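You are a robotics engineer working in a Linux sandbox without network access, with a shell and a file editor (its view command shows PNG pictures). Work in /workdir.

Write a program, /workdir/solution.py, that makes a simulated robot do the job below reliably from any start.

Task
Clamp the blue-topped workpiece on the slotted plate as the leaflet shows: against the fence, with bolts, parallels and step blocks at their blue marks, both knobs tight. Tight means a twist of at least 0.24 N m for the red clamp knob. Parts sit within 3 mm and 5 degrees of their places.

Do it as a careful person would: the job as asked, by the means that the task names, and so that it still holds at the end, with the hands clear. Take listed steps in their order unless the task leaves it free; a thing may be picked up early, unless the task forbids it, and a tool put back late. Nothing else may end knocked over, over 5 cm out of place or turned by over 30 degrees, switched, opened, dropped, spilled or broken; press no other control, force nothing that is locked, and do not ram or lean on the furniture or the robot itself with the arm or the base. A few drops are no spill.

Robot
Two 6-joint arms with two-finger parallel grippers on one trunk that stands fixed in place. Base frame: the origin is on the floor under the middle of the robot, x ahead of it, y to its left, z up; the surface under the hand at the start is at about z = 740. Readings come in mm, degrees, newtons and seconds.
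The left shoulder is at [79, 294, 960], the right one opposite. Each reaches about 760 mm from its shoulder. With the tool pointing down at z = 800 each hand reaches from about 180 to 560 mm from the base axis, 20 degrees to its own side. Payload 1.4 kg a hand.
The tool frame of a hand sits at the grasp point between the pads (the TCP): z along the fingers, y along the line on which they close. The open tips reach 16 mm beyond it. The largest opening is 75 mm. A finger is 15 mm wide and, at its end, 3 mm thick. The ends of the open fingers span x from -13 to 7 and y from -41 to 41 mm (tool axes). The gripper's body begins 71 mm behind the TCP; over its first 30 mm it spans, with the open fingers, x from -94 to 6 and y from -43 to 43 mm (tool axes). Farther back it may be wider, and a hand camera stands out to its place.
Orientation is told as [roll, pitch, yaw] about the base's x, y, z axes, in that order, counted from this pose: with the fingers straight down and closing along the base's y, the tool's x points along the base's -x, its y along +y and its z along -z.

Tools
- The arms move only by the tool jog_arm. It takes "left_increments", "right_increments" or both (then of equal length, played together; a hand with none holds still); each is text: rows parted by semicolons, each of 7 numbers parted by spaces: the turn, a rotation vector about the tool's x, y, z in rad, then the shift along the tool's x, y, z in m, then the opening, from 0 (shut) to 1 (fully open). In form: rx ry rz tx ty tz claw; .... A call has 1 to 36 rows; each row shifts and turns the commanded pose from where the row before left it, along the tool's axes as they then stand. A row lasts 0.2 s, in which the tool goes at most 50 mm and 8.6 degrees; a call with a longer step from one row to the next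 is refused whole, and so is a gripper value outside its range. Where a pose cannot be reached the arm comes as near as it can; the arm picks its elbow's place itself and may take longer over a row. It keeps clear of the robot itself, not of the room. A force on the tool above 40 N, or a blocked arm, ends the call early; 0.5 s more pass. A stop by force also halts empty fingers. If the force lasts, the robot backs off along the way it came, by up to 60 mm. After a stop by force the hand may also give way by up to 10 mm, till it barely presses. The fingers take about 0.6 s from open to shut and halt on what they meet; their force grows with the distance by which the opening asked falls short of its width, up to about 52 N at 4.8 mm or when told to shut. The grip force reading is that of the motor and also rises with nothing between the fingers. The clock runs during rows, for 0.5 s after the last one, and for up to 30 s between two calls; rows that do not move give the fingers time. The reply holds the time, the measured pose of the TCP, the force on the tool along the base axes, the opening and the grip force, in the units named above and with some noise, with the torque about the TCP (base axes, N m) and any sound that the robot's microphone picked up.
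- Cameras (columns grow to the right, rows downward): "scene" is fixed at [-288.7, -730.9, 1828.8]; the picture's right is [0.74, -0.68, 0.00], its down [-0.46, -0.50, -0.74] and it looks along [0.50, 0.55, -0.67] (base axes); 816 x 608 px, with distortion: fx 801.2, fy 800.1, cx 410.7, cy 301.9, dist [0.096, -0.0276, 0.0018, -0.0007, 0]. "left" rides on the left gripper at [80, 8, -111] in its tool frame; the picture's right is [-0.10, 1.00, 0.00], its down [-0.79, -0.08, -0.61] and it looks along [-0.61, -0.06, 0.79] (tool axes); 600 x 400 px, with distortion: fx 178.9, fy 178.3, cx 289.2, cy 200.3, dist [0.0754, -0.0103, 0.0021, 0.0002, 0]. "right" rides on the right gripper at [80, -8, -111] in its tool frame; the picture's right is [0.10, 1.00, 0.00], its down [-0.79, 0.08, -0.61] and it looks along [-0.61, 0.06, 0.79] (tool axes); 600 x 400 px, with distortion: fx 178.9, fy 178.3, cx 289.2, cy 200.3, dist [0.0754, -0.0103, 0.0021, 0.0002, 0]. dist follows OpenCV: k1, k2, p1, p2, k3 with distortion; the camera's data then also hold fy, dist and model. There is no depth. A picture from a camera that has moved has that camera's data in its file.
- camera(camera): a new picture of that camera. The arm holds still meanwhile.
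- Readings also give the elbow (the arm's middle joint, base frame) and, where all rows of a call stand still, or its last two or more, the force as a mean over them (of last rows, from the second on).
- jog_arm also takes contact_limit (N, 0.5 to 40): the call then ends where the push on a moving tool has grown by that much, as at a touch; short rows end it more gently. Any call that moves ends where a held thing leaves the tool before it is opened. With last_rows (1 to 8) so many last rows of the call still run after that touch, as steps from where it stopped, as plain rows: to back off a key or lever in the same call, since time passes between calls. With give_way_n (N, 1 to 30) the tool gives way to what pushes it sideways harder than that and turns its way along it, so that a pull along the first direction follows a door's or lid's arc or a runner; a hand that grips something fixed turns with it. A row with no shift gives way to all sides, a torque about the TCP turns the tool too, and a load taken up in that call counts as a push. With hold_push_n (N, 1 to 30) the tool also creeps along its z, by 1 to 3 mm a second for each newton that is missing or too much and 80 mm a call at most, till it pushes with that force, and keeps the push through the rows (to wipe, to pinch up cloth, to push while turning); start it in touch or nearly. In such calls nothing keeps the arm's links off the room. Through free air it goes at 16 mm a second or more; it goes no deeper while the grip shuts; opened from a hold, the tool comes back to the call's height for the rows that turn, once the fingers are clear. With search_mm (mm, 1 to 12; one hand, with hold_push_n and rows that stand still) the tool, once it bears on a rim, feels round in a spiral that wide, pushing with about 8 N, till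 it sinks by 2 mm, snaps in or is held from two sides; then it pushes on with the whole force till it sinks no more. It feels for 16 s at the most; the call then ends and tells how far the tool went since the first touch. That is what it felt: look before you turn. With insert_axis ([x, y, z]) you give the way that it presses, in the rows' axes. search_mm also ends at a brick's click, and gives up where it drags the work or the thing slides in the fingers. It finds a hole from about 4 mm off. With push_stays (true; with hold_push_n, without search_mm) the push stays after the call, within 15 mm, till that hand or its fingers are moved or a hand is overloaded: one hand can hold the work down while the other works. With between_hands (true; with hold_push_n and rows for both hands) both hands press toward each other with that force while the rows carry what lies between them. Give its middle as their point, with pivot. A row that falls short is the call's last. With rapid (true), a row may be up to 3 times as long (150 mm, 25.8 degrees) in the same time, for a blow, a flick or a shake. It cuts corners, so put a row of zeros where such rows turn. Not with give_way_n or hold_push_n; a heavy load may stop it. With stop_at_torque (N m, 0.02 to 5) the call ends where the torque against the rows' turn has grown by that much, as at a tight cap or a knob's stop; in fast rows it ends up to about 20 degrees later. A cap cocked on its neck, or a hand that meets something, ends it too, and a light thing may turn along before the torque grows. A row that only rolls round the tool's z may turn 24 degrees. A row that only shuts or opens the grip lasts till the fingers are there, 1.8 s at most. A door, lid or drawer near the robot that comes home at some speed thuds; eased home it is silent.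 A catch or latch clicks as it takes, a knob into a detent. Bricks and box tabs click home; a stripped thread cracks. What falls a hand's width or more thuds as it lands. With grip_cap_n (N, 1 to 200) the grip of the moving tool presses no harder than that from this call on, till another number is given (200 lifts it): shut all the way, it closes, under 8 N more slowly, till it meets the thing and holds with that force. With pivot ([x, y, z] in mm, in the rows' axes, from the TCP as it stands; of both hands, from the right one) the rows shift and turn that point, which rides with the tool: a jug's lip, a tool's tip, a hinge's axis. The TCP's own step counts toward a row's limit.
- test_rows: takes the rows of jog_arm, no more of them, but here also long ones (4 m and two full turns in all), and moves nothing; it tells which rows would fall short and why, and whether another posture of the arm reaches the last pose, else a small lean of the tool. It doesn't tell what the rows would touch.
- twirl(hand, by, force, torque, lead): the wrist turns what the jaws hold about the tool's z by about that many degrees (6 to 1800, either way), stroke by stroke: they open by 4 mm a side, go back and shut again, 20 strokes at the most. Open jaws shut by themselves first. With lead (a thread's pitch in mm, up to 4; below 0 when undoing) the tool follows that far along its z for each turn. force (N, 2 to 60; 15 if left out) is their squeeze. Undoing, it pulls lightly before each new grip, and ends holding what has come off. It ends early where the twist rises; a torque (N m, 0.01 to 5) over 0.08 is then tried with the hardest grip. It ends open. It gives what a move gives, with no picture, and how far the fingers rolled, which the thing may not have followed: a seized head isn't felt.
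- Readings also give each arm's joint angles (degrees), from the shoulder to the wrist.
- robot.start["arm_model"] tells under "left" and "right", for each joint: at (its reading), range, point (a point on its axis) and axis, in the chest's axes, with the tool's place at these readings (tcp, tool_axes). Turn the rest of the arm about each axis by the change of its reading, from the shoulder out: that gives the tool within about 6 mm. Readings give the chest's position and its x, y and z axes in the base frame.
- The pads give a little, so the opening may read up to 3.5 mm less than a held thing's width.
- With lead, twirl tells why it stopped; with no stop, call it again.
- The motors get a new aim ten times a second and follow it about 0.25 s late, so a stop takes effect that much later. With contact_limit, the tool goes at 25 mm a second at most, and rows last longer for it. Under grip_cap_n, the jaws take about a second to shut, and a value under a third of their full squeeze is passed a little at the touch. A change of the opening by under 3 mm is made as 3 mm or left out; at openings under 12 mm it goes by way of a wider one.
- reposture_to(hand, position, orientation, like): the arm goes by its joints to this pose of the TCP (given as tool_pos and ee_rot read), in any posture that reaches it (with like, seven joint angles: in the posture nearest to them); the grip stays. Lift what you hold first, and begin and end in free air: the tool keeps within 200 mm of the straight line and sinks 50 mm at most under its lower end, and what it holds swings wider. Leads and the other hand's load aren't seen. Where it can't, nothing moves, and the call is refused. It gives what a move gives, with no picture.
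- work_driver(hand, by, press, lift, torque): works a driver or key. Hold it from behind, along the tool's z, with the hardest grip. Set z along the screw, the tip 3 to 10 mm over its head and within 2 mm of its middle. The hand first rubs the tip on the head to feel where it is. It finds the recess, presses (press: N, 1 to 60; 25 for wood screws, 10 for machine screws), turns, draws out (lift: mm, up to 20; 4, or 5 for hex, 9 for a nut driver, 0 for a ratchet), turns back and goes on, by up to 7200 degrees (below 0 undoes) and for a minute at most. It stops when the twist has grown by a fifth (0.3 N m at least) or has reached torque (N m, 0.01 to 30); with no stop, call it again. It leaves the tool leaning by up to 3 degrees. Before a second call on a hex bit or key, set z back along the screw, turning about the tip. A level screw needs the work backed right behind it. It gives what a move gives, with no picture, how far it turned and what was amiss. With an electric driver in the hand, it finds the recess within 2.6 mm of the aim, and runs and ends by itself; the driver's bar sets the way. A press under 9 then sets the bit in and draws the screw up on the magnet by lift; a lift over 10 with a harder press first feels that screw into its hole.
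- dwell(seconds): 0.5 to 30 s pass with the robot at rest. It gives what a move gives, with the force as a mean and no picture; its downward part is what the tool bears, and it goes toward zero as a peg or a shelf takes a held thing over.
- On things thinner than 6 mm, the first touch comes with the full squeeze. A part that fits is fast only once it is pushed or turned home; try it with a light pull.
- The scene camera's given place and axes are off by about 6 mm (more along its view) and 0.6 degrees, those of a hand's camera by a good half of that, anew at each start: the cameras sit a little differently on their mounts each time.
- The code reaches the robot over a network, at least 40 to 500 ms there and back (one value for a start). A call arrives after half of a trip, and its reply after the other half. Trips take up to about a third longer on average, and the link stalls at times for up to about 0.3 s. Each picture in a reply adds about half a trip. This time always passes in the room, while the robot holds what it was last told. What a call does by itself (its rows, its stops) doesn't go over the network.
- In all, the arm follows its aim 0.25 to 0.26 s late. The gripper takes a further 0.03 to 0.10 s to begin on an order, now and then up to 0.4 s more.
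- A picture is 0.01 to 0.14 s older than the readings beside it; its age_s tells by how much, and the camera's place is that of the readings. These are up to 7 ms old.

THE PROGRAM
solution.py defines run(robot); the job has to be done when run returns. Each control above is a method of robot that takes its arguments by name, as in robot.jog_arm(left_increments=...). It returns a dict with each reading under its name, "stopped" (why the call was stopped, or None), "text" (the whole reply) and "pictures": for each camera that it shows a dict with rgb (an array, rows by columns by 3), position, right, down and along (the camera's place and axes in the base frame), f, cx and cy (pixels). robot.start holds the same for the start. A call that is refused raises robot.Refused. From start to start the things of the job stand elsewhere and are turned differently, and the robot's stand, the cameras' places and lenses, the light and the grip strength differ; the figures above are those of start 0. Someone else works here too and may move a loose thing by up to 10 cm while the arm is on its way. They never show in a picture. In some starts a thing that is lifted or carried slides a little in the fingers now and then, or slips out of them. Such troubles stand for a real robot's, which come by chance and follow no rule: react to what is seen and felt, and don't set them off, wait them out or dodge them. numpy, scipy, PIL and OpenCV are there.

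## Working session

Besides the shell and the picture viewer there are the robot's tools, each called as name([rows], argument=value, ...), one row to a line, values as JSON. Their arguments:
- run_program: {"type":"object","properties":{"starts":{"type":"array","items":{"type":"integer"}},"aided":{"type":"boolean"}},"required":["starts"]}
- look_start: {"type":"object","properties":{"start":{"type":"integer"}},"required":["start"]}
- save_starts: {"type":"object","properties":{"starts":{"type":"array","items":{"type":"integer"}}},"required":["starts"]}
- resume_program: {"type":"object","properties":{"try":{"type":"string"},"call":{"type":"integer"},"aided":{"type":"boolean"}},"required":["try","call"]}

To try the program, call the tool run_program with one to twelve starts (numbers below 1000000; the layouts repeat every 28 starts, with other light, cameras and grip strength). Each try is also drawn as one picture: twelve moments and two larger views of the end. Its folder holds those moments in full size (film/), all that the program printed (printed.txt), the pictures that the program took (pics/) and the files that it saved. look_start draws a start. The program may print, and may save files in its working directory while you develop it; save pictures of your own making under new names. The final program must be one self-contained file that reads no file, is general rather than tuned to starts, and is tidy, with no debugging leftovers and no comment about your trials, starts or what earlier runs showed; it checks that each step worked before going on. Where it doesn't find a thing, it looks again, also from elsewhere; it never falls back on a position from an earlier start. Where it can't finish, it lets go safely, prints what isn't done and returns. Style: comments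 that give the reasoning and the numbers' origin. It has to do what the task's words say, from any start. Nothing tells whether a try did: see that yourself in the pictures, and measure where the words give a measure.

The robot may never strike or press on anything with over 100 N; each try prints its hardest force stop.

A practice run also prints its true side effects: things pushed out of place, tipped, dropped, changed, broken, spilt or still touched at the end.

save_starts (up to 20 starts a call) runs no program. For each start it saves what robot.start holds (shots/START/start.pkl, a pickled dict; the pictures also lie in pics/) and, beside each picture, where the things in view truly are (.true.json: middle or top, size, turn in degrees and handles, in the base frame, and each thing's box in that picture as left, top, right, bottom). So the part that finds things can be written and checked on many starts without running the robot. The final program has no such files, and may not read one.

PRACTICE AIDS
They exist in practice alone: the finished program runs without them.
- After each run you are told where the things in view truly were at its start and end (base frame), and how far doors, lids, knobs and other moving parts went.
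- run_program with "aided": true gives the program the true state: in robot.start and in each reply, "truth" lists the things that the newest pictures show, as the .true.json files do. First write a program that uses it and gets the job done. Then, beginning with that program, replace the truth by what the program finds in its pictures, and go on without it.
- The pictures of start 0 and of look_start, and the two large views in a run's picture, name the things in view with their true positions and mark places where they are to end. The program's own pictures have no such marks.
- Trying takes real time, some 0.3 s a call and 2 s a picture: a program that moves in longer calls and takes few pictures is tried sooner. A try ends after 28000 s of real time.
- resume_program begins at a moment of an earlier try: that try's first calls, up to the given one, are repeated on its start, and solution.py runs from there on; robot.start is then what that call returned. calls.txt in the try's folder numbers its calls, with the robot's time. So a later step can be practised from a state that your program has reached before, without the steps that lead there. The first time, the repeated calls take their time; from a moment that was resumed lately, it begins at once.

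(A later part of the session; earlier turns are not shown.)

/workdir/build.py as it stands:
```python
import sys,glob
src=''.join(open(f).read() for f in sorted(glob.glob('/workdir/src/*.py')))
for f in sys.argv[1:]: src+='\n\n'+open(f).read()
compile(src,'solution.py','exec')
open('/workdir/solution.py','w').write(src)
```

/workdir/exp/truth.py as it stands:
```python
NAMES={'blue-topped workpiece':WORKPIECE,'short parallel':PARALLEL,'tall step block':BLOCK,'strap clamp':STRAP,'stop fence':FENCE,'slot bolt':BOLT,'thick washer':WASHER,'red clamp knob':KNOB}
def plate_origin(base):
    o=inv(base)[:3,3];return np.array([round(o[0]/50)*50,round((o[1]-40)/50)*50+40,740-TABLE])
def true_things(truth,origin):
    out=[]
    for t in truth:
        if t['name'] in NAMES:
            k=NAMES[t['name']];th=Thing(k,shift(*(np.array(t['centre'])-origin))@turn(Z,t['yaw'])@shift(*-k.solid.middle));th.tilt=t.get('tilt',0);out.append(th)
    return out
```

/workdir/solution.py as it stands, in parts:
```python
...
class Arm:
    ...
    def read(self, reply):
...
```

```bash
cd /workdir; python build.py exp/truth.py exp/log.py && python -c "import ast;ast.parse(open('solution.py').read())"
```

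```text
(no output)
```

run_program(starts=[338,339,342,345,348,352,354,355,356,359,361,362], aided=true)

```text
start 338: the program ran to its end; ended at 2231 s after 1433 calls; force stops 0; side effects: none; picture: runs/052_start338/film.png
truly, at the start (base frame, mm): stop fence middle [494.0, -190.0, 769.0], turned -97.0 degrees; blue-topped workpiece middle [299.0, 210.0, 750.0], turned -100.0 degrees; slot bolt middle [567.0, -158.0, 787.0], turned -74.0 degrees; short parallel middle [378.0, 261.0, 748.0], turned -23.0 degrees; tall step block middle [597.0, 235.0, 762.0], turned -172.0 degrees; strap clamp middle [489.0, 232.0, 745.0], turned 179.0 degrees; thick washer middle [422.0, -198.0, 759.0], turned -74.0 degrees; slot bolt middle [585.0, -223.0, 787.0], turned -74.0 degrees; short parallel middle [482.0, 313.0, 748.0], turned 91.0 degrees; tall step block middle [649.0, 330.0, 762.0], turned -121.0 degrees; strap clamp middle [570.0, 319.0, 745.0], turned -136.0 degrees; thick washer middle [440.0, -263.0, 759.0], turned -74.0 degrees; red clamp knob middle [339.0, -68.0, 750.0], turned 119.0 degrees; red clamp knob middle [386.0, -243.0, 758.0], turned 121.0 degrees; short gib strip middle [323.0, -486.0, 751.0], turned 0.0 degrees; long gib strip middle [373.0, -498.0, 751.0], turned 0.0 degrees
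truly, at the end (base frame, mm): stop fence middle [482.0, 40.0, 779.0], turned -90.0 degrees; blue-topped workpiece middle [450.0, 40.0, 796.0], turned -90.0 degrees; slot bolt middle [450.0, 83.0, 796.0], turned -95.0 degrees; short parallel middle [439.0, 20.0, 778.0], turned -89.0 degrees; tall step block middle [450.0, -37.0, 792.0], turned -90.0 degrees; strap clamp middle [450.0, -14.0, 811.0], turned -89.0 degrees; thick washer middle [450.0, -2.0, 818.0], turned 119.0 degrees; slot bolt middle [450.0, -2.0, 796.0], turned -95.0 degrees; short parallel middle [438.0, 61.0, 778.0], turned 90.0 degrees; tall step block middle [450.0, 118.0, 792.0], turned 90.0 degrees; strap clamp middle [450.0, 94.0, 811.0], turned 90.0 degrees; thick washer middle [450.0, 83.0, 818.0], turned -12.0 degrees; red clamp knob middle [450.0, -1.0, 830.0], turned -166.0 degrees; red clamp knob middle [450.0, 83.0, 830.0], turned 48.0 degrees; short gib strip middle [323.0, -486.0, 751.0], turned 0.0 degrees; long gib strip middle [373.0, -498.0, 751.0], turned 0.0 degrees
The workpiece is clamped.

start 339: the program ran to its end; ended at 2559 s after 1492 calls; force stops 0; side effects: none; picture: runs/052_start339/film.png
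truly, at the start (base frame, mm): stop fence middle [531.0, -80.0, 759.0], turned 153.0 degrees; blue-topped workpiece middle [262.0, 272.0, 750.0], turned -30.0 degrees; slot bolt middle [517.0, -248.0, 787.0], turned -86.0 degrees; short parallel middle [275.0, 88.0, 748.0], turned -17.0 degrees; tall step block middle [497.0, 155.0, 762.0], turned 91.0 degrees; strap clamp middle [429.0, 250.0, 745.0], turned -95.0 degrees; thick washer middle [367.0, -257.0, 759.0], turned -86.0 degrees; slot bolt middle [521.0, -316.0, 787.0], turned -86.0 degrees; short parallel middle [353.0, 219.0, 748.0], turned -7.0 degrees; tall step block middle [645.0, 259.0, 762.0], turned -64.0 degrees; strap clamp middle [578.0, 231.0, 745.0], turned -60.0 degrees; thick washer middle [371.0, -325.0, 759.0], turned -86.0 degrees; red clamp knob middle [292.0, -193.0, 750.0], turned -67.0 degrees; red clamp knob middle [223.0, -346.0, 750.0], turned -57.0 degrees; clamping kit board middle [409.0, -289.0, 752.0], turned -86.0 degrees; bearing cap middle [330.0, -405.0, 746.0], turned 0.0 degrees
truly, at the end (base frame, mm): stop fence middle [432.0, -10.0, 779.0], turned -90.0 degrees; blue-topped workpiece middle [400.0, -11.0, 796.0], turned -90.0 degrees; slot bolt middle [400.0, 31.0, 796.0], turned -95.0 degrees; short parallel middle [387.0, -31.0, 778.0], turned -90.0 degrees; tall step block middle [400.0, -88.0, 792.0], turned -91.0 degrees; strap clamp middle [400.0, -64.0, 811.0], turned -90.0 degrees; thick washer middle [401.0, -54.0, 818.0], turned -71.0 degrees; slot bolt middle [400.0, -53.0, 796.0], turned -95.0 degrees; short parallel middle [388.0, 10.0, 778.0], turned 90.0 degrees; tall step block middle [399.0, 69.0, 792.0], turned 89.0 degrees; strap clamp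 middle [400.0, 45.0, 811.0], turned 90.0 degrees; thick washer middle [400.0, 32.0, 818.0], turned 50.0 degrees; red clamp knob middle [400.0, -53.0, 830.0], turned 84.0 degrees; red clamp knob middle [400.0, 31.0, 830.0], turned 89.0 degrees; short gib strip middle [273.0, -536.0, 751.0], turned 0.0 degrees; bearing cap middle [330.0, -405.0, 746.0], turned 0.0 degrees
The workpiece is clamped.

start 342: the program ran to its end; ended at 2350 s after 1601 calls; force stops 0; side effects: none; picture: runs/052_start342/film.png
truly, at the start (base frame, mm): stop fence middle [509.0, -311.0, 767.0], turned -96.0 degrees; blue-topped workpiece middle [369.0, 172.0, 750.0], turned 22.0 degrees; slot bolt middle [618.0, -311.0, 787.0], turned -91.0 degrees; short parallel middle [450.0, 150.0, 748.0], turned -137.0 degrees; tall step block middle [641.0, 75.0, 762.0], turned 173.0 degrees; strap clamp middle [546.0, 270.0, 745.0], turned 89.0 degrees; thick washer middle [468.0, -308.0, 759.0], turned -91.0 degrees; slot bolt middle [617.0, -379.0, 787.0], turned -91.0 degrees; short parallel middle [584.0, 190.0, 748.0], turned -93.0 degrees; tall step block middle [733.0, 207.0, 762.0], turned 105.0 degrees; strap clamp middle [671.0, 172.0, 745.0], turned -113.0 degrees; thick washer middle [467.0, -376.0, 759.0], turned -91.0 degrees; red clamp knob middle [389.0, -242.0, 750.0], turned -172.0 degrees; red clamp knob middle [332.0, -334.0, 750.0], turned 177.0 degrees; short gib strip middle [373.0, -586.0, 751.0], turned 0.0 degrees; float bowl middle [260.0, 615.0, 766.0], turned 0.0 degrees
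truly, at the end (base frame, mm): stop fence middle [532.0, -60.0, 779.0], turned -91.0 degrees; blue-topped workpiece middle [500.0, -61.0, 796.0], turned 89.0 degrees; slot bolt middle [500.0, -18.0, 796.0], turned -95.0 degrees; short parallel middle [488.0, -81.0, 778.0], turned -90.0 degrees; tall step block middle [499.0, -138.0, 792.0], turned -90.0 degrees; strap clamp middle [500.0, -7.0, 811.0], turned 89.0 degrees; thick washer middle [499.0, -102.0, 818.0], turned 136.0 degrees; slot bolt middle [500.0, -103.0, 796.0], turned -95.0 degrees; short parallel middle [488.0, -41.0, 778.0], turned -90.0 degrees; tall step block middle [500.0, 17.0, 792.0], turned 89.0 degrees; strap clamp middle [500.0, -114.0, 811.0], turned -89.0 degrees; thick washer middle [500.0, -17.0, 818.0], turned -75.0 degrees; red clamp knob middle [500.0, -102.0, 830.0], turned 53.0 degrees; red clamp knob middle [500.0, -18.0, 830.0], turned 7.0 degrees; float bowl middle [260.0, 615.0, 766.0], turned 0.0 degrees; short gib strip middle [373.0, -586.0, 751.0], turned 0.0 degrees
The workpiece is clamped.

start 345: the program ran to its end; ended at 2532 s after 1891 calls; force stops 0; side effects: none; picture: runs/052_start345/film.png
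truly, at the start (base frame, mm): stop fence middle [571.0, -158.0, 763.0], turned -94.0 degrees; blue-topped workpiece middle [356.0, 235.0, 750.0], turned 45.0 degrees; slot bolt middle [627.0, -174.0, 787.0], turned -86.0 degrees; short parallel middle [368.0, 141.0, 748.0], turned -33.0 degrees; tall step block middle [637.0, 155.0, 762.0], turned 150.0 degrees; strap clamp middle [532.0, 274.0, 745.0], turned -86.0 degrees; thick washer middle [477.0, -184.0, 759.0], turned -86.0 degrees; slot bolt middle [632.0, -241.0, 787.0], turned -86.0 degrees; short parallel middle [451.0, 246.0, 748.0], turned -83.0 degrees; tall step block middle [760.0, 320.0, 762.0], turned 55.0 degrees; strap clamp middle [612.0, 254.0, 745.0], turned 137.0 degrees; thick washer middle [482.0, -251.0, 759.0], turned -86.0 degrees; red clamp knob middle [351.0, -57.0, 750.0], turned -36.0 degrees; red clamp knob middle [326.0, -211.0, 750.0], turned 135.0 degrees; short gib strip middle [373.0, -486.0, 751.0], turned 0.0 degrees; long gib strip middle [423.0, -498.0, 751.0], turned 0.0 degrees
truly, at the end (base frame, mm): stop fence middle [532.0, 40.0, 779.0], turned 90.0 degrees; blue-topped workpiece middle [500.0, 38.0, 796.0], turned -90.0 degrees; slot bolt middle [500.0, 83.0, 796.0], turned -95.0 degrees; short parallel middle [489.0, 21.0, 778.0], turned -89.0 degrees; tall step block middle [499.0, -37.0, 792.0], turned -90.0 degrees; strap clamp middle [500.0, -15.0, 811.0], turned -89.0 degrees; thick washer middle [500.0, -3.0, 818.0], turned -27.0 degrees; slot bolt middle [500.0, -3.0, 796.0], turned -95.0 degrees; short parallel middle [489.0, 59.0, 778.0], turned -90.0 degrees; tall step block middle [499.0, 118.0, 792.0], turned 89.0 degrees; strap clamp middle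 [500.0, 93.0, 811.0], turned 88.0 degrees; thick washer middle [500.0, 83.0, 818.0], turned -16.0 degrees; red clamp knob middle [500.0, -3.0, 830.0], turned 173.0 degrees; red clamp knob middle [500.0, 83.0, 830.0], turned -86.0 degrees; short gib strip middle [373.0, -486.0, 751.0], turned 0.0 degrees; long gib strip middle [423.0, -498.0, 751.0], turned 0.0 degrees
The workpiece is clamped.

start 348: the program ran to its end; ended at 2773 s after 1878 calls; force stops 0; side effects: none; picture: runs/052_start348/film.png
truly, at the start (base frame, mm): stop fence middle [568.0, -364.0, 755.0], turned -96.0 degrees; blue-topped workpiece middle [362.0, 228.0, 750.0], turned -158.0 degrees; slot bolt middle [610.0, -288.0, 787.0], turned -90.0 degrees; short parallel middle [398.0, 134.0, 748.0], turned 131.0 degrees; tall step block middle [623.0, -27.0, 762.0], turned 97.0 degrees; strap clamp middle [501.0, 152.0, 745.0], turned 168.0 degrees; thick washer middle [460.0, -288.0, 759.0], turned -90.0 degrees; slot bolt middle [610.0, -356.0, 787.0], turned -90.0 degrees; short parallel middle [621.0, 98.0, 748.0], turned -75.0 degrees; tall step block middle [674.0, 197.0, 762.0], turned 140.0 degrees; strap clamp middle [602.0, 207.0, 745.0], turned -94.0 degrees; thick washer middle [460.0, -356.0, 759.0], turned -90.0 degrees; red clamp knob middle [402.0, -221.0, 750.0], turned -112.0 degrees; red clamp knob middle [361.0, -462.0, 750.0], turned 50.0 degrees; float bowl middle [260.0, 615.0, 766.0], turned 0.0 degrees; red sealing washer middle [330.0, 615.0, 758.0], turned 0.0 degrees
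truly, at the end (base frame, mm): stop fence middle [532.0, -60.0, 779.0], turned -90.0 degrees; blue-topped workpiece middle [500.0, -60.0, 796.0], turned -90.0 degrees; slot bolt middle [500.0, -18.0, 796.0], turned -95.0 degrees; short parallel middle [487.0, -41.0, 778.0], turned 90.0 degrees; tall step block middle [500.0, -139.0, 792.0], turned -90.0 degrees; strap clamp middle [500.0, -116.0, 811.0], turned -90.0 degrees; thick washer middle [500.0, -103.0, 818.0], turned -116.0 degrees; slot bolt middle [500.0, -102.0, 796.0], turned -95.0 degrees; short parallel middle [486.0, -79.0, 778.0], turned -90.0 degrees; tall step block middle [499.0, 18.0, 792.0], turned 90.0 degrees; strap clamp middle [501.0, -6.0, 811.0], turned 90.0 degrees; thick washer middle [501.0, -17.0, 818.0], turned -15.0 degrees; red clamp knob middle [500.0, -102.0, 830.0], turned 86.0 degrees; red clamp knob middle [500.0, -18.0, 830.0], turned -84.0 degrees; float bowl middle [260.0, 615.0, 766.0], turned 0.0 degrees; red sealing washer middle [330.0, 615.0, 758.0], turned 0.0 degrees
The workpiece is clamped.

start 352: the program ran to its end; ended at 2528 s after 1624 calls; force stops 0; side effects: none; picture: runs/052_start352/film.png
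truly, at the start (base frame, mm): stop fence middle [524.0, -359.0, 759.0], turned 150.0 degrees; blue-topped workpiece middle [347.0, 264.0, 750.0], turned -87.0 degrees; slot bolt middle [604.0, -225.0, 787.0], turned -95.0 degrees; short parallel middle [388.0, 133.0, 748.0], turned -66.0 degrees; tall step block middle [617.0, 113.0, 762.0], turned 107.0 degrees; strap clamp middle [542.0, 223.0, 745.0], turned -90.0 degrees; thick washer middle [455.0, -211.0, 759.0], turned -95.0 degrees; slot bolt middle [599.0, -292.0, 787.0], turned -95.0 degrees; short parallel middle [454.0, 231.0, 748.0], turned -92.0 degrees; tall step block middle [711.0, 261.0, 762.0], turned 53.0 degrees; strap clamp middle [603.0, 226.0, 745.0], turned -88.0 degrees; thick washer middle [449.0, -279.0, 759.0], turned -95.0 degrees; red clamp knob middle [409.0, -225.0, 758.0], turned 113.0 degrees; red clamp knob middle [349.0, -413.0, 752.0], turned -19.0 degrees; clamping kit board middle [492.0, -249.0, 752.0], turned -95.0 degrees; float bowl middle [260.0, 665.0, 766.0], turned 0.0 degrees
truly, at the end (base frame, mm): stop fence middle [532.0, -10.0, 779.0], turned 90.0 degrees; blue-topped workpiece middle [500.0, -12.0, 796.0], turned -90.0 degrees; slot bolt middle [500.0, 33.0, 796.0], turned -95.0 degrees; short parallel middle [488.0, -30.0, 778.0], turned -90.0 degrees; tall step block middle [500.0, -88.0, 792.0], turned -90.0 degrees; strap clamp middle [500.0, -64.0, 811.0], turned -90.0 degrees; thick washer middle [499.0, -52.0, 818.0], turned -93.0 degrees; slot bolt middle [500.0, -53.0, 796.0], turned -95.0 degrees; short parallel middle [488.0, 10.0, 778.0], turned -90.0 degrees; tall step block middle [499.0, 68.0, 792.0], turned 90.0 degrees; strap clamp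 middle [500.0, 45.0, 811.0], turned 89.0 degrees; thick washer middle [500.0, 33.0, 818.0], turned -61.0 degrees; red clamp knob middle [500.0, -52.0, 830.0], turned -32.0 degrees; red clamp knob middle [500.0, 32.0, 830.0], turned 84.0 degrees; bearing cap middle [378.0, -439.0, 746.0], turned -33.0 degrees; short gib strip middle [373.0, -536.0, 751.0], turned 0.0 degrees
The workpiece is clamped.

start 354: the program ran to its end; ended at 3248 s after 2167 calls; force stops 0; side effects: none; picture: runs/052_start354/film.png
truly, at the start (base frame, mm): stop fence middle [515.0, -393.0, 769.0], turned -91.0 degrees; blue-topped workpiece middle [316.0, 221.0, 750.0], turned -37.0 degrees; slot bolt middle [591.0, -360.0, 787.0], turned -91.0 degrees; short parallel middle [384.0, 103.0, 748.0], turned 28.0 degrees; tall step block middle [573.0, -8.0, 762.0], turned 156.0 degrees; strap clamp middle [464.0, 223.0, 745.0], turned -104.0 degrees; thick washer middle [441.0, -357.0, 759.0], turned -91.0 degrees; slot bolt middle [590.0, -428.0, 787.0], turned -91.0 degrees; short parallel middle [461.0, 142.0, 748.0], turned -128.0 degrees; tall step block middle [631.0, 195.0, 762.0], turned 28.0 degrees; strap clamp middle [533.0, 113.0, 745.0], turned -117.0 degrees; thick washer middle [440.0, -425.0, 759.0], turned -91.0 degrees; red clamp knob middle [313.0, -251.0, 750.0], turned 174.0 degrees; red clamp knob middle [319.0, -445.0, 753.0], turned -101.0 degrees; red sealing washer middle [280.0, 565.0, 758.0], turned 0.0 degrees; knurled bowl nut middle [335.0, 565.0, 755.0], turned 0.0 degrees
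truly, at the end (base frame, mm): stop fence middle [482.0, -110.0, 779.0], turned -90.0 degrees; blue-topped workpiece middle [450.0, -109.0, 796.0], turned -90.0 degrees; slot bolt middle [450.0, -67.0, 796.0], turned -95.0 degrees; short parallel middle [438.0, -130.0, 778.0], turned -89.0 degrees; tall step block middle [450.0, -188.0, 792.0], turned 150.0 degrees; strap clamp middle [450.0, -55.0, 811.0], turned 88.0 degrees; thick washer middle [449.0, -152.0, 818.0], turned 89.0 degrees; slot bolt middle [450.0, -152.0, 796.0], turned -95.0 degrees; short parallel middle [437.0, -91.0, 778.0], turned -91.0 degrees; tall step block middle [450.0, -31.0, 792.0], turned 90.0 degrees; strap clamp middle [450.0, -165.0, 811.0], turned -89.0 degrees; thick washer middle [449.0, -67.0, 818.0], turned -73.0 degrees; red clamp knob middle [450.0, -152.0, 830.0], turned 136.0 degrees; red clamp knob middle [450.0, -67.0, 830.0], turned 57.0 degrees; bearing cap middle [380.0, -505.0, 746.0], turned 0.0 degrees; short gib strip middle [323.0, -636.0, 751.0], turned 0.0 degrees
The workpiece is clamped.

start 355: the program ran to its end; ended at 4824 s after 2984 calls; force stops 0; side effects: none; picture: runs/052_start355/film.png
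truly, at the start (base frame, mm): stop fence middle [492.0, -201.0, 751.0], turned 66.0 degrees; blue-topped workpiece middle [314.0, 171.0, 750.0], turned -21.0 degrees; slot bolt middle [583.0, -247.0, 787.0], turned -84.0 degrees; short parallel middle [396.0, 239.0, 748.0], turned 27.0 degrees; tall step block middle [607.0, 75.0, 762.0], turned -82.0 degrees; strap clamp middle [495.0, 254.0, 745.0], turned -92.0 degrees; thick washer middle [434.0, -263.0, 759.0], turned -84.0 degrees; slot bolt middle [590.0, -315.0, 787.0], turned -84.0 degrees; short parallel middle [319.0, 323.0, 748.0], turned 81.0 degrees; tall step block middle [717.0, 246.0, 762.0], turned 30.0 degrees; strap clamp middle [567.0, 234.0, 745.0], turned -101.0 degrees; thick washer middle [441.0, -330.0, 759.0], turned -84.0 degrees; red clamp knob middle [256.0, -270.0, 750.0], turned -158.0 degrees; red clamp knob middle [384.0, -302.0, 758.0], turned -168.0 degrees; short gib strip middle [323.0, -536.0, 751.0], turned 0.0 degrees; long gib strip middle [373.0, -548.0, 751.0], turned 0.0 degrees
truly, at the end (base frame, mm): stop fence middle [482.0, -10.0, 779.0], turned -90.0 degrees; blue-topped workpiece middle [450.0, -11.0, 796.0], turned -90.0 degrees; slot bolt middle [451.0, 33.0, 795.0], turned -90.0 degrees; short parallel middle [439.0, -29.0, 778.0], turned 91.0 degrees; tall step block middle [450.0, -88.0, 792.0], turned -89.0 degrees; strap clamp middle [450.0, 46.0, 811.0], turned 90.0 degrees; thick washer middle [449.0, -53.0, 818.0], turned -13.0 degrees; slot bolt middle [450.0, -53.0, 796.0], turned -95.0 degrees; short parallel middle [438.0, 11.0, 778.0], turned -90.0 degrees; tall step block middle [450.0, 69.0, 792.0], turned 89.0 degrees; strap clamp middle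 [450.0, -64.0, 811.0], turned -90.0 degrees; thick washer middle [450.0, 33.0, 818.0], turned 122.0 degrees; red clamp knob middle [256.0, -270.0, 750.0], turned -158.0 degrees; red clamp knob middle [450.0, -53.0, 830.0], turned 50.0 degrees; short gib strip middle [323.0, -536.0, 751.0], turned 0.0 degrees; long gib strip middle [373.0, -548.0, 751.0], turned 0.0 degrees
Stopping: a knob could not be put in its place.
Not done: knob not placed.

start 356: the program ran to its end; ended at 2218 s after 1332 calls; force stops 0; side effects: none; picture: runs/052_start356/film.png
truly, at the start (base frame, mm): stop fence middle [406.0, -446.0, 759.0], turned -12.0 degrees; blue-topped workpiece middle [204.0, 15.0, 750.0], turned 166.0 degrees; slot bolt middle [477.0, -322.0, 787.0], turned -89.0 degrees; short parallel middle [285.0, 124.0, 748.0], turned 140.0 degrees; tall step block middle [473.0, -20.0, 762.0], turned -17.0 degrees; strap clamp middle [390.0, 182.0, 745.0], turned -92.0 degrees; thick washer middle [327.0, -326.0, 759.0], turned -89.0 degrees; slot bolt middle [479.0, -390.0, 787.0], turned -89.0 degrees; short parallel middle [406.0, 124.0, 748.0], turned 93.0 degrees; tall step block middle [557.0, 180.0, 762.0], turned -92.0 degrees; strap clamp middle [500.0, 87.0, 745.0], turned -79.0 degrees; thick washer middle [329.0, -394.0, 759.0], turned -89.0 degrees; red clamp knob middle [251.0, -380.0, 758.0], turned 138.0 degrees; red clamp knob middle [277.0, -479.0, 752.0], turned -94.0 degrees; clamping kit board middle [368.0, -359.0, 752.0], turned -89.0 degrees; bearing cap middle [253.0, -495.0, 746.0], turned -11.0 degrees
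truly, at the end (base frame, mm): stop fence middle [382.0, -110.0, 779.0], turned 90.0 degrees; blue-topped workpiece middle [350.0, -111.0, 796.0], turned -90.0 degrees; slot bolt middle [350.0, -67.0, 796.0], turned -95.0 degrees; short parallel middle [338.0, -129.0, 778.0], turned -91.0 degrees; tall step block middle [350.0, -188.0, 792.0], turned -90.0 degrees; strap clamp middle [349.0, -56.0, 811.0], turned 90.0 degrees; thick washer middle [349.0, -153.0, 818.0], turned 26.0 degrees; slot bolt middle [350.0, -153.0, 796.0], turned -95.0 degrees; short parallel middle [339.0, -91.0, 778.0], turned -90.0 degrees; tall step block middle [350.0, -33.0, 792.0], turned 91.0 degrees; strap clamp middle [349.0, -165.0, 811.0], turned -89.0 degrees; thick washer middle [349.0, -67.0, 818.0], turned -13.0 degrees; red clamp knob middle [350.0, -153.0, 830.0], turned 154.0 degrees; red clamp knob middle [350.0, -67.0, 830.0], turned -2.0 degrees; bearing cap middle [253.0, -495.0, 746.0], turned -11.0 degrees; knurled bowl nut middle [235.0, 565.0, 755.0], turned 0.0 degrees
The workpiece is clamped.

start 359: the program ran to its end; ended at 2968 s after 1968 calls; force stops 0; side effects: none; picture: runs/052_start359/film.png
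truly, at the start (base frame, mm): stop fence middle [541.0, -319.0, 767.0], turned 58.0 degrees; blue-topped workpiece middle [371.0, 113.0, 750.0], turned -60.0 degrees; slot bolt middle [587.0, -322.0, 787.0], turned -92.0 degrees; short parallel middle [450.0, 141.0, 748.0], turned -174.0 degrees; tall step block middle [597.0, 48.0, 762.0], turned -109.0 degrees; strap clamp middle [502.0, 130.0, 745.0], turned -87.0 degrees; thick washer middle [437.0, -317.0, 759.0], turned -92.0 degrees; slot bolt middle [584.0, -390.0, 787.0], turned -92.0 degrees; short parallel middle [304.0, 174.0, 748.0], turned 12.0 degrees; tall step block middle [715.0, 158.0, 762.0], turned 72.0 degrees; strap clamp middle [570.0, 171.0, 745.0], turned -65.0 degrees; thick washer middle [434.0, -385.0, 759.0], turned -92.0 degrees; red clamp knob middle [288.0, -298.0, 750.0], turned 132.0 degrees; red clamp knob middle [300.0, -482.0, 750.0], turned -12.0 degrees; red sealing washer middle [280.0, 565.0, 758.0], turned 0.0 degrees; knurled bowl nut middle [335.0, 565.0, 755.0], turned 0.0 degrees
truly, at the end (base frame, mm): stop fence middle [482.0, -110.0, 779.0], turned 90.0 degrees; blue-topped workpiece middle [450.0, -112.0, 796.0], turned 90.0 degrees; slot bolt middle [450.0, -66.0, 796.0], turned -95.0 degrees; short parallel middle [437.0, -130.0, 778.0], turned -91.0 degrees; tall step block middle [450.0, -189.0, 792.0], turned -89.0 degrees; strap clamp middle [450.0, -163.0, 811.0], turned -90.0 degrees; thick washer middle [450.0, -152.0, 818.0], turned -62.0 degrees; slot bolt middle [450.0, -153.0, 796.0], turned -95.0 degrees; short parallel middle [437.0, -91.0, 778.0], turned -90.0 degrees; tall step block middle [450.0, -31.0, 792.0], turned 90.0 degrees;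 strap clamp middle [450.0, -55.0, 811.0], turned 88.0 degrees; thick washer middle [449.0, -66.0, 818.0], turned 40.0 degrees; red clamp knob middle [450.0, -153.0, 830.0], turned -1.0 degrees; red clamp knob middle [450.0, -67.0, 830.0], turned -136.0 degrees; float bowl middle [210.0, 565.0, 766.0], turned 0.0 degrees; red sealing washer middle [280.0, 565.0, 758.0], turned 0.0 degrees
The workpiece is clamped.

start 361: the program ran to its end; ended at 2558 s after 1783 calls; force stops 0; side effects: none; picture: runs/052_start361/film.png
truly, at the start (base frame, mm): stop fence middle [649.0, -378.0, 761.0], turned 136.0 degrees; blue-topped workpiece middle [385.0, 239.0, 750.0], turned 173.0 degrees; slot bolt middle [685.0, -319.0, 787.0], turned -88.0 degrees; short parallel middle [354.0, 42.0, 748.0], turned 159.0 degrees; tall step block middle [643.0, -60.0, 762.0], turned -21.0 degrees; strap clamp middle [522.0, 152.0, 745.0], turned -18.0 degrees; thick washer middle [536.0, -326.0, 759.0], turned -88.0 degrees; slot bolt middle [688.0, -387.0, 787.0], turned -88.0 degrees; short parallel middle [476.0, 239.0, 748.0], turned 176.0 degrees; tall step block middle [651.0, 170.0, 762.0], turned -34.0 degrees; strap clamp middle [582.0, 232.0, 745.0], turned -83.0 degrees; thick washer middle [539.0, -393.0, 759.0], turned -88.0 degrees; red clamp knob middle [382.0, -233.0, 750.0], turned -144.0 degrees; red clamp knob middle [391.0, -291.0, 750.0], turned 7.0 degrees; float bowl middle [260.0, 615.0, 766.0], turned 0.0 degrees; red sealing washer middle [330.0, 615.0, 758.0], turned 0.0 degrees
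truly, at the end (base frame, mm): stop fence middle [532.0, -60.0, 779.0], turned 90.0 degrees; blue-topped workpiece middle [500.0, -60.0, 796.0], turned -90.0 degrees; slot bolt middle [500.0, -17.0, 796.0], turned -95.0 degrees; short parallel middle [488.0, -79.0, 778.0], turned 90.0 degrees; tall step block middle [501.0, -138.0, 792.0], turned -89.0 degrees; strap clamp middle [500.0, -113.0, 811.0], turned -91.0 degrees; thick washer middle [500.0, -103.0, 818.0], turned -65.0 degrees; slot bolt middle [500.0, -103.0, 796.0], turned -95.0 degrees; short parallel middle [488.0, -40.0, 778.0], turned -90.0 degrees; tall step block middle [501.0, 18.0, 792.0], turned 90.0 degrees; strap clamp middle [500.0, -6.0, 811.0], turned 89.0 degrees; thick washer middle [501.0, -17.0, 818.0], turned -72.0 degrees; red clamp knob middle [500.0, -103.0, 830.0], turned 143.0 degrees; red clamp knob middle [500.0, -18.0, 830.0], turned -44.0 degrees; float bowl middle [260.0, 615.0, 766.0], turned 0.0 degrees; red sealing washer middle [330.0, 615.0, 758.0], turned 0.0 degrees
The workpiece is clamped.

start 362: the program ran to its end; ended at 2656 s after 1511 calls; force stops 0; side effects: none; picture: runs/052_start362/film.png
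truly, at the start (base frame, mm): stop fence middle [537.0, -327.0, 759.0], turned 133.0 degrees; blue-topped workpiece middle [246.0, 261.0, 750.0], turned -112.0 degrees; slot bolt middle [454.0, -224.0, 787.0], turned -91.0 degrees; short parallel middle [218.0, 145.0, 748.0], turned -130.0 degrees; tall step block middle [477.0, 116.0, 762.0], turned -109.0 degrees; strap clamp middle [395.0, 243.0, 745.0], turned -90.0 degrees; thick washer middle [304.0, -221.0, 759.0], turned -91.0 degrees; slot bolt middle [452.0, -292.0, 787.0], turned -91.0 degrees; short parallel middle [315.0, 228.0, 748.0], turned -1.0 degrees; tall step block middle [500.0, 292.0, 762.0], turned -25.0 degrees; strap clamp middle [465.0, 193.0, 745.0], turned -86.0 degrees; thick washer middle [302.0, -289.0, 759.0], turned -91.0 degrees; red clamp knob middle [219.0, -153.0, 750.0], turned -18.0 degrees; red clamp knob middle [197.0, -381.0, 750.0], turned -36.0 degrees; clamping kit board middle [343.0, -255.0, 752.0], turned -91.0 degrees; bearing cap middle [280.0, -405.0, 746.0], turned 0.0 degrees
truly, at the end (base frame, mm): stop fence middle [382.0, -10.0, 779.0], turned 90.0 degrees; blue-topped workpiece middle [350.0, -11.0, 796.0], turned 90.0 degrees; slot bolt middle [350.0, 32.0, 796.0], turned -95.0 degrees; short parallel middle [338.0, -31.0, 778.0], turned 91.0 degrees; tall step block middle [350.0, -89.0, 792.0], turned -90.0 degrees; strap clamp middle [350.0, 43.0, 811.0], turned 91.0 degrees; thick washer middle [350.0, -52.0, 818.0], turned -26.0 degrees; slot bolt middle [350.0, -51.0, 796.0], turned -95.0 degrees; short parallel middle [338.0, 11.0, 778.0], turned 91.0 degrees; tall step block middle [350.0, 67.0, 792.0], turned 89.0 degrees; strap clamp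 middle [350.0, -64.0, 811.0], turned -90.0 degrees; thick washer middle [351.0, 32.0, 818.0], turned 60.0 degrees; red clamp knob middle [350.0, -51.0, 830.0], turned 53.0 degrees; red clamp knob middle [350.0, 32.0, 830.0], turned 15.0 degrees; short gib strip middle [223.0, -536.0, 751.0], turned 0.0 degrees; long gib strip middle [273.0, -548.0, 751.0], turned 0.0 degrees
The workpiece is clamped.
```

```bash
cd /workdir; for r in runs/052_*; do echo "== $r $(grep -c UNSOUND $r/dbg.txt)"; grep -E "^PRINT|^Traceback" $r/dbg.txt | cut -c1-130; done
```

```text
== runs/052_start338 0
PRINT Mishap: a parallel is 2.5 mm off its place. t=520
PRINT The workpiece is clamped. t=2231
== runs/052_start339 0
PRINT Mishap: a strap is 2.6 mm off its place. t=1062
PRINT The workpiece is clamped. t=2559
== runs/052_start342 0
PRINT Mishap: a parallel is not where it was expected. t=465
PRINT The workpiece is clamped. t=2349
== runs/052_start345 0
PRINT Mishap: a fence would not go in. t=476
PRINT Mishap: the left arm was stopped (stopped in row 6 (left hand): the held thing left the tool; the commanded pose is now the 
PRINT Mishap: a parallel is 1.9 mm off its place. t=820
PRINT Mishap: a parallel is 2.1 mm off its place. t=844
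PRINT Mishap: a parallel is 2.1 mm off its place. t=868
PRINT Mishap: a step block met something before it was down. t=1082
PRINT The workpiece is clamped. t=2532
== runs/052_start348 0
PRINT Mishap: a step block is 3.1 mm off its place. t=935
PRINT Mishap: a step block is 1.6 mm off its place. t=1087
PRINT Mishap: the right arm was stopped (stopped in row 11 (right hand): the held thing left the tool; the commanded pose is now t
PRINT The workpiece is clamped. t=2773
== runs/052_start352 0
PRINT Mishap: a step block is 7.5 mm off its place. t=965
PRINT The workpiece is clamped. t=2528
== runs/052_start354 0
PRINT Mishap: the right arm was stopped (stopped in row 13 (right hand): the held thing left the tool; the commanded pose is now t
PRINT Mishap: a step block was not found. t=855
PRINT Mishap: a step block was not found. t=1076
PRINT Mishap: a step block was not found. t=1301
PRINT Mishap: a step block does not sit in the fingers as it should. t=1520
PRINT Mishap: a step block does not sit in the fingers as it should. t=1621
PRINT The workpiece is clamped. t=3248
== runs/052_start355 0
PRINT Mishap: a step block is 2.4 mm off its place. t=1082
PRINT Mishap: a step block is 2.2 mm off its place. t=1260
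PRINT Mishap: a knob was not found. t=2554
PRINT Mishap: a knob was not found. t=2789
PRINT Mishap: a knob was not found. t=3042
PRINT Mishap: a knob was not found. t=3309
PRINT Mishap: a knob was not found. t=3563
PRINT Mishap: a knob was not found. t=3818
PRINT Mishap: a knob was not found. t=4053
PRINT Mishap: a knob was not found. t=4299
PRINT Mishap: a knob was not found. t=4546
PRINT Mishap: a knob was not found. t=4814
PRINT Stopping: a knob could not be put in its place. t=4814
PRINT Not done: knob not placed. t=4824
== runs/052_start356 0
PRINT The workpiece is clamped. t=2218
== runs/052_start359 0
PRINT Mishap: a parallel is 2.2 mm off its place. t=562
PRINT Mishap: a step block is 2.0 mm off its place. t=1074
PRINT Mishap: a strap is not where it was expected. t=1252
PRINT The workpiece is clamped. t=2968
== runs/052_start361 0
PRINT Mishap: a strap is 2.4 mm off its place. t=1101
PRINT Mishap: a strap is 2.4 mm off its place. t=1190
PRINT The workpiece is clamped. t=2558
== runs/052_start362 0
PRINT Mishap: the left arm cannot bring a parallel there. t=529
PRINT The workpiece is clamped. t=2656
```

View /workdir/runs/052_start354/film.png

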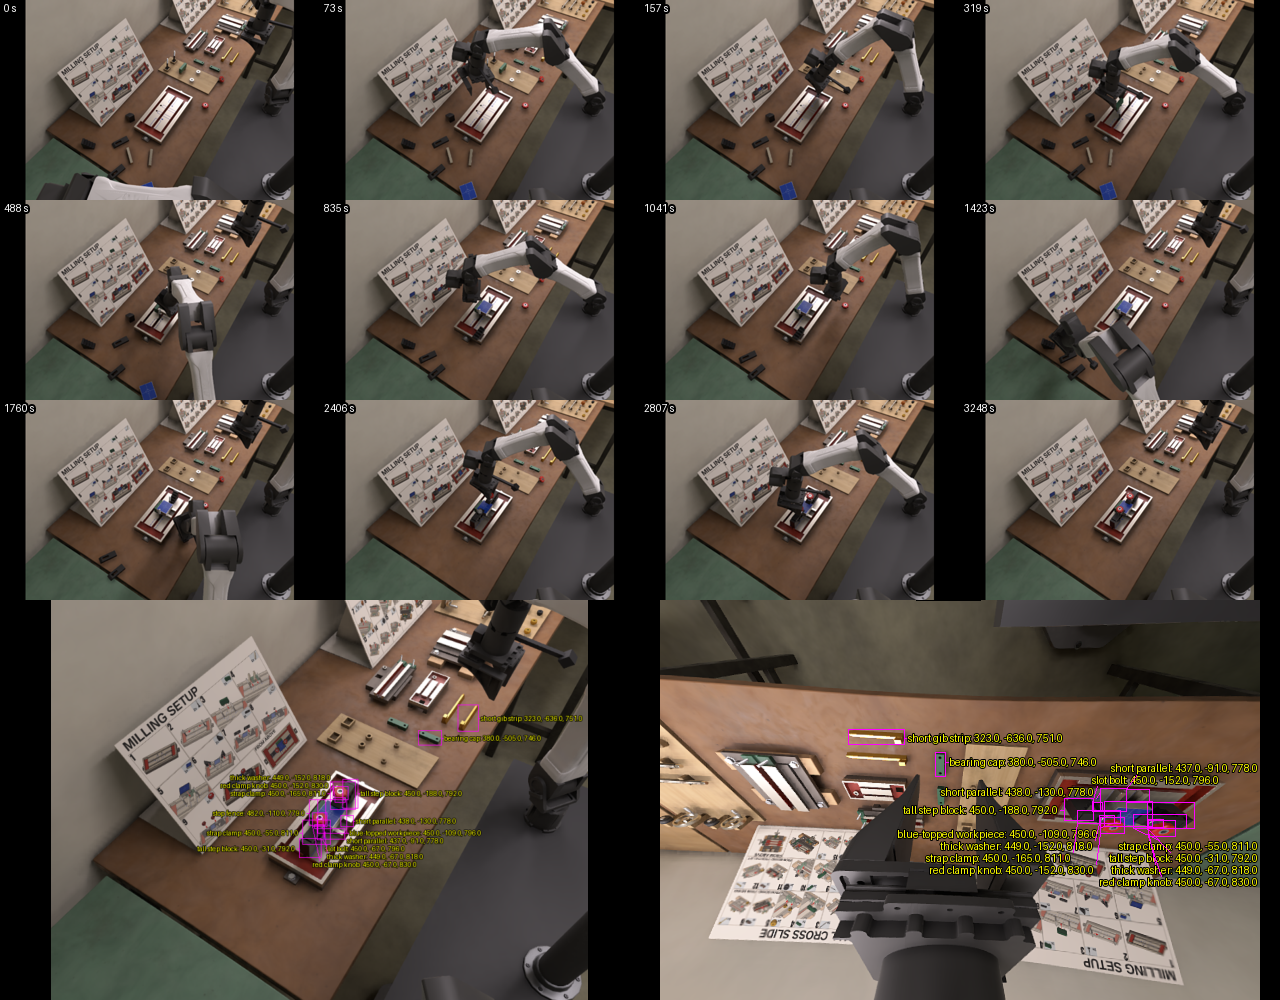

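```bash
cd /workdir; awk '/STEP step block -1/{f=1} /STEP step block 1/{f=0} f' runs/052_start354/dbg.txt | grep -vE "^     (load|grip|settle|sight)|^    snap|   wind|!! send" | cut -c1-220 | head -90
```

```text
STEP step block -1
   sightings step block [116, 117] 0.82+0.62 [123. 102.  -8.] | 0.55+0.26 [126. 113. -25.]
   sightings strap [116, 117] 0.29+0.21 [139. 116. -18.] | 0.35+0.16 [119. 112. -25.]
  inspect step block (122.5 101.6 -30.0 yaw 156.3 tilt 0.1) err [-0.5 -0.4  0.5] yaw 0 cpu 87
 pick step block right cost 7.0 w 18 tilt 38 q [ 25.  61.  62.  29.  64. -35.] hold [  19.  -13.   43. -106. -106.   36.] to (-125.0 50.0 -30.0 yaw 60.0 tilt 0.0)
   track step block (123.2 102.2 -30.4 yaw 156.5 tilt 0.1) moved [-0.4 -0.8 -0.4  0.  -0.1  0.2] err [0.2 0.2 0.1] yaw 0
   track step block (123.4 102.5 -30.7 yaw 156.3 tilt 0.2) moved [-0.1 -0.3 -0.3  0.  -0.1 -0.2] err [ 0.4  0.5 -0.2] yaw 0
   see_load SLID (113.5 96.5 8.5 yaw 156.1 tilt 3.8) err [-0.1 -0.1 -0. ] yaw 0 T3
  !! HALT the right arm was stopped (stopped in row 13 (right hand): the held thing left the tool; the commanded pose is now the measured one) [40.69 38.09 81.63 46.94 98.83 32.39] ["right joints allow a turn about the t
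  !! MISHAP the right arm was stopped (stopped in row 13 (right hand): the held thing left the tool; the commanded pose is now the measured one) [40.7  38.09 81.63 46.93 98.9  32.39] from [ 24.07  56.01  54.82  38.72  63
PRINT Mishap: the right arm was stopped (stopped in row 13 (right hand): the held thing left the tool; the commanded pose is now the measured one). t=649
   sightings step block [121, 122] 0.59+0.32 [-38. 118.  10.] | 0.54+0.19 [-49. 107.  27.] | 0.46+0.17 [-40. 131.  24.] | 0.46+0.19 [-55. 112.  12.]
  inspect step block None  cpu 91
   sightings step block [123, 124] 0.59+0.22 [-44. 108.  22.] | 0.59+0.34 [-52. 119.  10.] | -0.04+0.12 [-47.  90.  57.]
  inspect step block None  cpu 93
   sightings step block [125, 126, 127] 0.41+0.32 [-40. 113.  24.] | 0.46+0.17 [-38. 133.  10.] | 0.40+0.14 [-57. 111.  13.]
   sightings step block [128, 129] 0.56+0.21 [-39. 117.   9.] | 0.42+0.13 [-16. 146.  -5.] | 0.32+0.17 [-50. 104.   8.]
  inspect step block None  cpu 99
   sightings step block [130, 131, 132] 0.53+0.18 [-40. 119.  13.]
   sightings step block [140, 141, 142] 0.56+0.35 [-36. 119.  10.] | 0.51+0.19 [-44. 127.  21.] | 0.49+0.17 [-56. 112.  14.]
   sightings step block [143, 144] 0.48+0.27 [-44. 107.   6.] | 0.32+0.12 [-48. 133.  23.]
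  inspect step block None  cpu 110
   sightings step block [155, 156, 157] 0.67+0.24 [ 84. 299. -27.] | 0.58+0.24 [-38. 119.  12.] | 0.50+0.18 [-45. 104.  22.]
   sightings step block [158, 159] 0.57+0.16 [ 86. 304. -27.] | 0.44+0.09 [ 82. 319.  -7.] | 0.50+0.10 [ 73. 309. -19.]
  inspect step block None  cpu 119
PRINT Mishap: a step block was not found. t=855
   sightings step block [160, 161] 0.58+0.32 [-38. 118.  10.] | 0.52+0.19 [-47. 107.  21.] | 0.48+0.19 [-43. 134.  22.] | 0.09+0.15 [-46.  88.  61.]
  inspect step block None  cpu 120
   sightings step block [162, 163, 164] 0.53+0.30 [-39. 119.  12.] | 0.42+0.25 [-50. 124.  24.] | 0.42+0.14 [-57. 114.  12.]
   sightings step block [165, 166] 0.50+0.26 [-48. 116.   5.] | 0.40+0.19 [-43. 131.  24.]
  inspect step block None  cpu 126
   sightings step block [167, 168, 169] 0.47+0.24 [-55. 129.   9.] | 0.50+0.19 [-40. 114.  12.] | 0.27+0.38 [-41.   4.   4.] | 0.42+0.19 [-58. 114.  14.]
   sightings step block [177, 178, 179] 0.57+0.24 [-37. 120.  10.] | 0.57+0.20 [ 86. 300. -25.] | 0.50+0.18 [-47. 128.  22.] | 0.44+0.16 [-51. 107.   9.]
   sightings step block [180, 181] 0.59+0.19 [-44. 118.  16.] | 0.43+0.18 [-65. 119.  17.] | 0.13+0.11 [ -9. 146.  -2.]
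  inspect step block None  cpu 137
   sightings step block [192, 193, 194] 0.74+0.15 [ 83. 299. -27.] | 0.64+0.14 [ 93. 314. -11.] | 0.53+0.18 [-47. 106.  22.] | 0.53+0.16 [-48. 116.   7.]
   sightings step block [195, 196] 0.62+0.33 [ 82. 298. -25.] | 0.44+0.06 [ 82. 320.  -8.]
   sightings strap [195, 196] 0.84+0.47 [ 85. 300. -27.] | 0.68+0.30 [ 80. 310. -15.]
  inspect step block None  cpu 147
PRINT Mishap: a step block was not found. t=1076
   sightings step block [197, 198] 0.58+0.31 [-38. 118.  10.] | 0.49+0.25 [-43. 100.  17.] | 0.43+0.13 [-43. 137.  21.] | 0.48+0.16 [-57. 117.  11.]
  inspect step block None  cpu 149
   sightings step block [199, 200, 201] 0.53+0.30 [-39. 119.  12.] | 0.43+0.28 [-50. 123.  24.] | 0.45+0.18 [-56. 114.  12.] | 0.37+0.22 [25. 36. 11.]
   sightings step block [202, 203] 0.50+0.34 [-46. 100.  -3.] | 0.49+0.26 [-48. 117.   5.] | 0.42+0.19 [-43. 130.  24.] | 0.46+0.05 [ -6. 149.  -9.]
  inspect step block None  cpu 154
   sightings step block [204, 205, 206] 0.56+0.26 [-38. 119.  11.] | 0.39+0.23 [-51. 117.  26.] | 0.26+0.39 [-41.   4.   3.] | 0.45+0.17 [-54. 115.  10.]
   sightings step block [207, 208] 0.44+0.28 [-58. 113.  23.] | 0.47+0.18 [-40. 150. -21.] | 0.41+0.20 [-55. 113.   5.] | 0.57+0.32 [-38. 119.  10.]
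  inspect step block None  cpu 158
   sightings step block [216, 217, 218] 0.67+0.31 [ 84. 300. -28.] | 0.56+0.25 [ 81. 291.  -9.] | 0.57+0.18 [-38. 118.  11.] | 0.51+0.12 [-55. 114.  10.]
   sightings step block [219, 220] 0.60+0.34 [ 82. 298. -25.] | 0.48+0.09 [ 83. 320.  -7.]
  inspect step block None  cpu 166
   sightings step block [231, 232, 233] 0.64+0.23 [ 78. 291.  -6.] | 0.74+0.19 [ 82. 299. -25.] | 0.52+0.17 [-46. 107.  20.] | 0.48+0.07 [ 96. 308. -17.]
   sightings step block [234, 235] 0.54+0.20 [ 85. 298. -25.] | 0.42+0.23 [ 81. 291.  -5.]
  inspect step block None  cpu 174
PRINT Mishap: a step block was not found. t=1301
   sightings step block [236, 237] 0.57+0.31 [-38. 118.  10.] | 0.54+0.17 [-44. 104.  22.] | 0.46+0.17 [-55. 112.  12.] | 0.42+0.12 [-43. 135.  22.]
  inspect step block None  cpu 176
   sightings step block [238, 239, 240] 0.54+0.24 [-39. 118.  10.] | 0.41+0.22 [-55. 126.  23.] | 0.33+0.29 [17. 43. 22.]
   sightings step block [241, 242] 0.64+0.36 [-53. 120.  10.] | 0.60+0.13 [-49. 108.  21.] | 0.57+0.12 [-35. 114.  11.]
   sightings strap [241, 242] 0.57+0.18 [-51. 124.   8.] | 0.24+0.09 [-54.  99.   8.]
  inspect step block (-37.2 102.2 12.5 yaw 36.7 tilt 90.0) err [-5.7  0.2 -5.5] yaw -39 T51 cpu 182
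  review workpiece (-0.1 1.0 16.0 yaw 90.0 tilt 0.2) err [-0.1  0.1  0. ] yaw -0 
   sightings step block [245, 246] 0.56+0.27 [-37. 118.   9.] | 0.39+0.22 [-57. 112.  22.] | 0.36+0.16 [-53. 120.   7.]
  inspect step block None  cpu 185
   sightings step block [247, 248] 0.60+0.35 [-53. 119.   9.] | 0.57+0.14 [-44. 130.  23.] | 0.45+0.13 [-44. 103.  23.] | 0.51+0.10 [-33. 119.  13.]
  inspect step block None  cpu 186
   sightings step block [249, 250, 251] 0.57+0.29 [ 81. 298. -26.] | 0.58+0.25 [-40. 117.  12.] | 0.44+0.23 [ 72. 290. -11.] | 0.45+0.20 [ 79. 275. -14.]
   sightings step block [252, 253] 0.47+0.30 [ 79. 291.  -7.] | 0.53+0.22 [ 91. 313.  -7.] | 0.55+0.23 [ 82. 296. -24.]
  inspect step block None  cpu 191
   sightings step block [254, 255, 256] 0.60+0.29 [ 78. 296. -23.] | 0.39+0.41 [ 80. 292.  -8.] | 0.50+0.28 [ 61. 284.  -8.] | 0.40+0.31 [22. 34. 23.]
   sightings step block [257, 258] 0.37+0.32 [ 78. 293.  -7.] | 0.46+0.16 [ 79. 300. -23.] | 0.33+0.07 [ 56. 299. -18.] | 0.22+0.07 [ 80. 320.  -7.]
  inspect step block None  cpu 195
   sightings step block [266, 267, 268] 0.58+0.26 [-37. 120.  10.] | 0.51+0.20 [-47. 128.  20.] | 0.50+0.23 [ 87. 304. -24.] | 0.47+0.19 [-50. 107.   8.]
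   sightings step block [269, 270] 0.60+0.27 [-36. 119.   9.] | 0.50+0.14 [-53. 124.  12.] | 0.49+0.15 [-58. 108.  14.] | 0.40+0.11 [-41. 134.  22.]
   sightings strap [269, 270] 0.56+0.21 [-42. 115.  12.]
  inspect step block (-51.7 102.5 9.0 yaw 136.3 tilt 90.0) err [ 8.9 -1.2 -9. ] yaw 38 T51 cpu 205
 pick step block right cost 9.7 w 27 tilt 30 q [  33.   57.   63.   69.   58. -105.] hold [-25.  -9.  27.  91.  91.  52.] to (-128.8 56.7 -25.7 yaw -150.0 tilt 20.0)
   track step block (-53.7 132.2 9.0 yaw -134.9 tilt 90.0) moved [ 2.9 -0.   0.5 -0.   1.1  0. ] err [ 7.2 -3.7 -9. ] yaw 103 T51
   track step block (-52.6 131.3 9.0 yaw -135.7 tilt 90.0) moved [0.2 0.  1.4 0.  0.9 0. ] err [ 8.1 -4.8 -9. ] yaw 102 T51
PRINT Mishap: a step block does not sit in the fingers as it should. t=1520
   sightings step block [275, 276] 0.75+0.58 [-116.  212.   -7.] | 0.58+0.25 [-112.  220.  -22.]
   sightings strap [275, 276] 0.38+0.17 [-105.  192.  -21.] | 0.36+0.23 [-119.  223.  -17.] | 0.32+0.24 [-129.  206.  -17.] | 0.35+0.10 [-104.  210.  -17.]
  inspect step block (-115.5 212.4 -29.9 yaw 59.1 tilt 0.2) err [ 0.4 -0.6  0.6] yaw 0 cpu 211
  review workpiece (-0.2 0.8 16.1 yaw 89.8 tilt 0.3) err [-0.1 -0.1  0.1] yaw -0 
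   sightings step block [279, 280] 0.76+0.48 [-116.  212.   -7.] | 0.58+0.31 [-113.  220.  -22.]
   sightings strap [279, 280] 0.49+0.21 [-109.  230.   -2.] | 0.35+0.22 [-125.  211.  -16.] | 0.32+0.16 [-101.  205.  -26.]
  inspect step block (-115.9 212.1 -30.0 yaw 59.0 tilt 0.1) err [ 0.  -0.9  0.5] yaw 0 cpu 215
 pick step block left cost 6.4 w 25 tilt 37 q [ 56.  51.  97.  54. 123. -61.] hold [  11.    0.   26.   -0. -128.   -0.] to (0.0 -78.2 0.0 yaw -90.0 tilt 0.0)
   track step block (-104.9 232.3 -7.5 yaw -28.5 tilt 90.0) moved [ 0.  -1.1 -0.5  0.5  0.  -0. ] err [-0.7  0.1  0.5] yaw 127
   track step block (-104.9 232.2 -7.5 yaw -8.0 tilt 90.0) moved [ 0.   0.   0.1 -0.   0.   0. ] err [-0.7  0.   0.5] yaw 127
```

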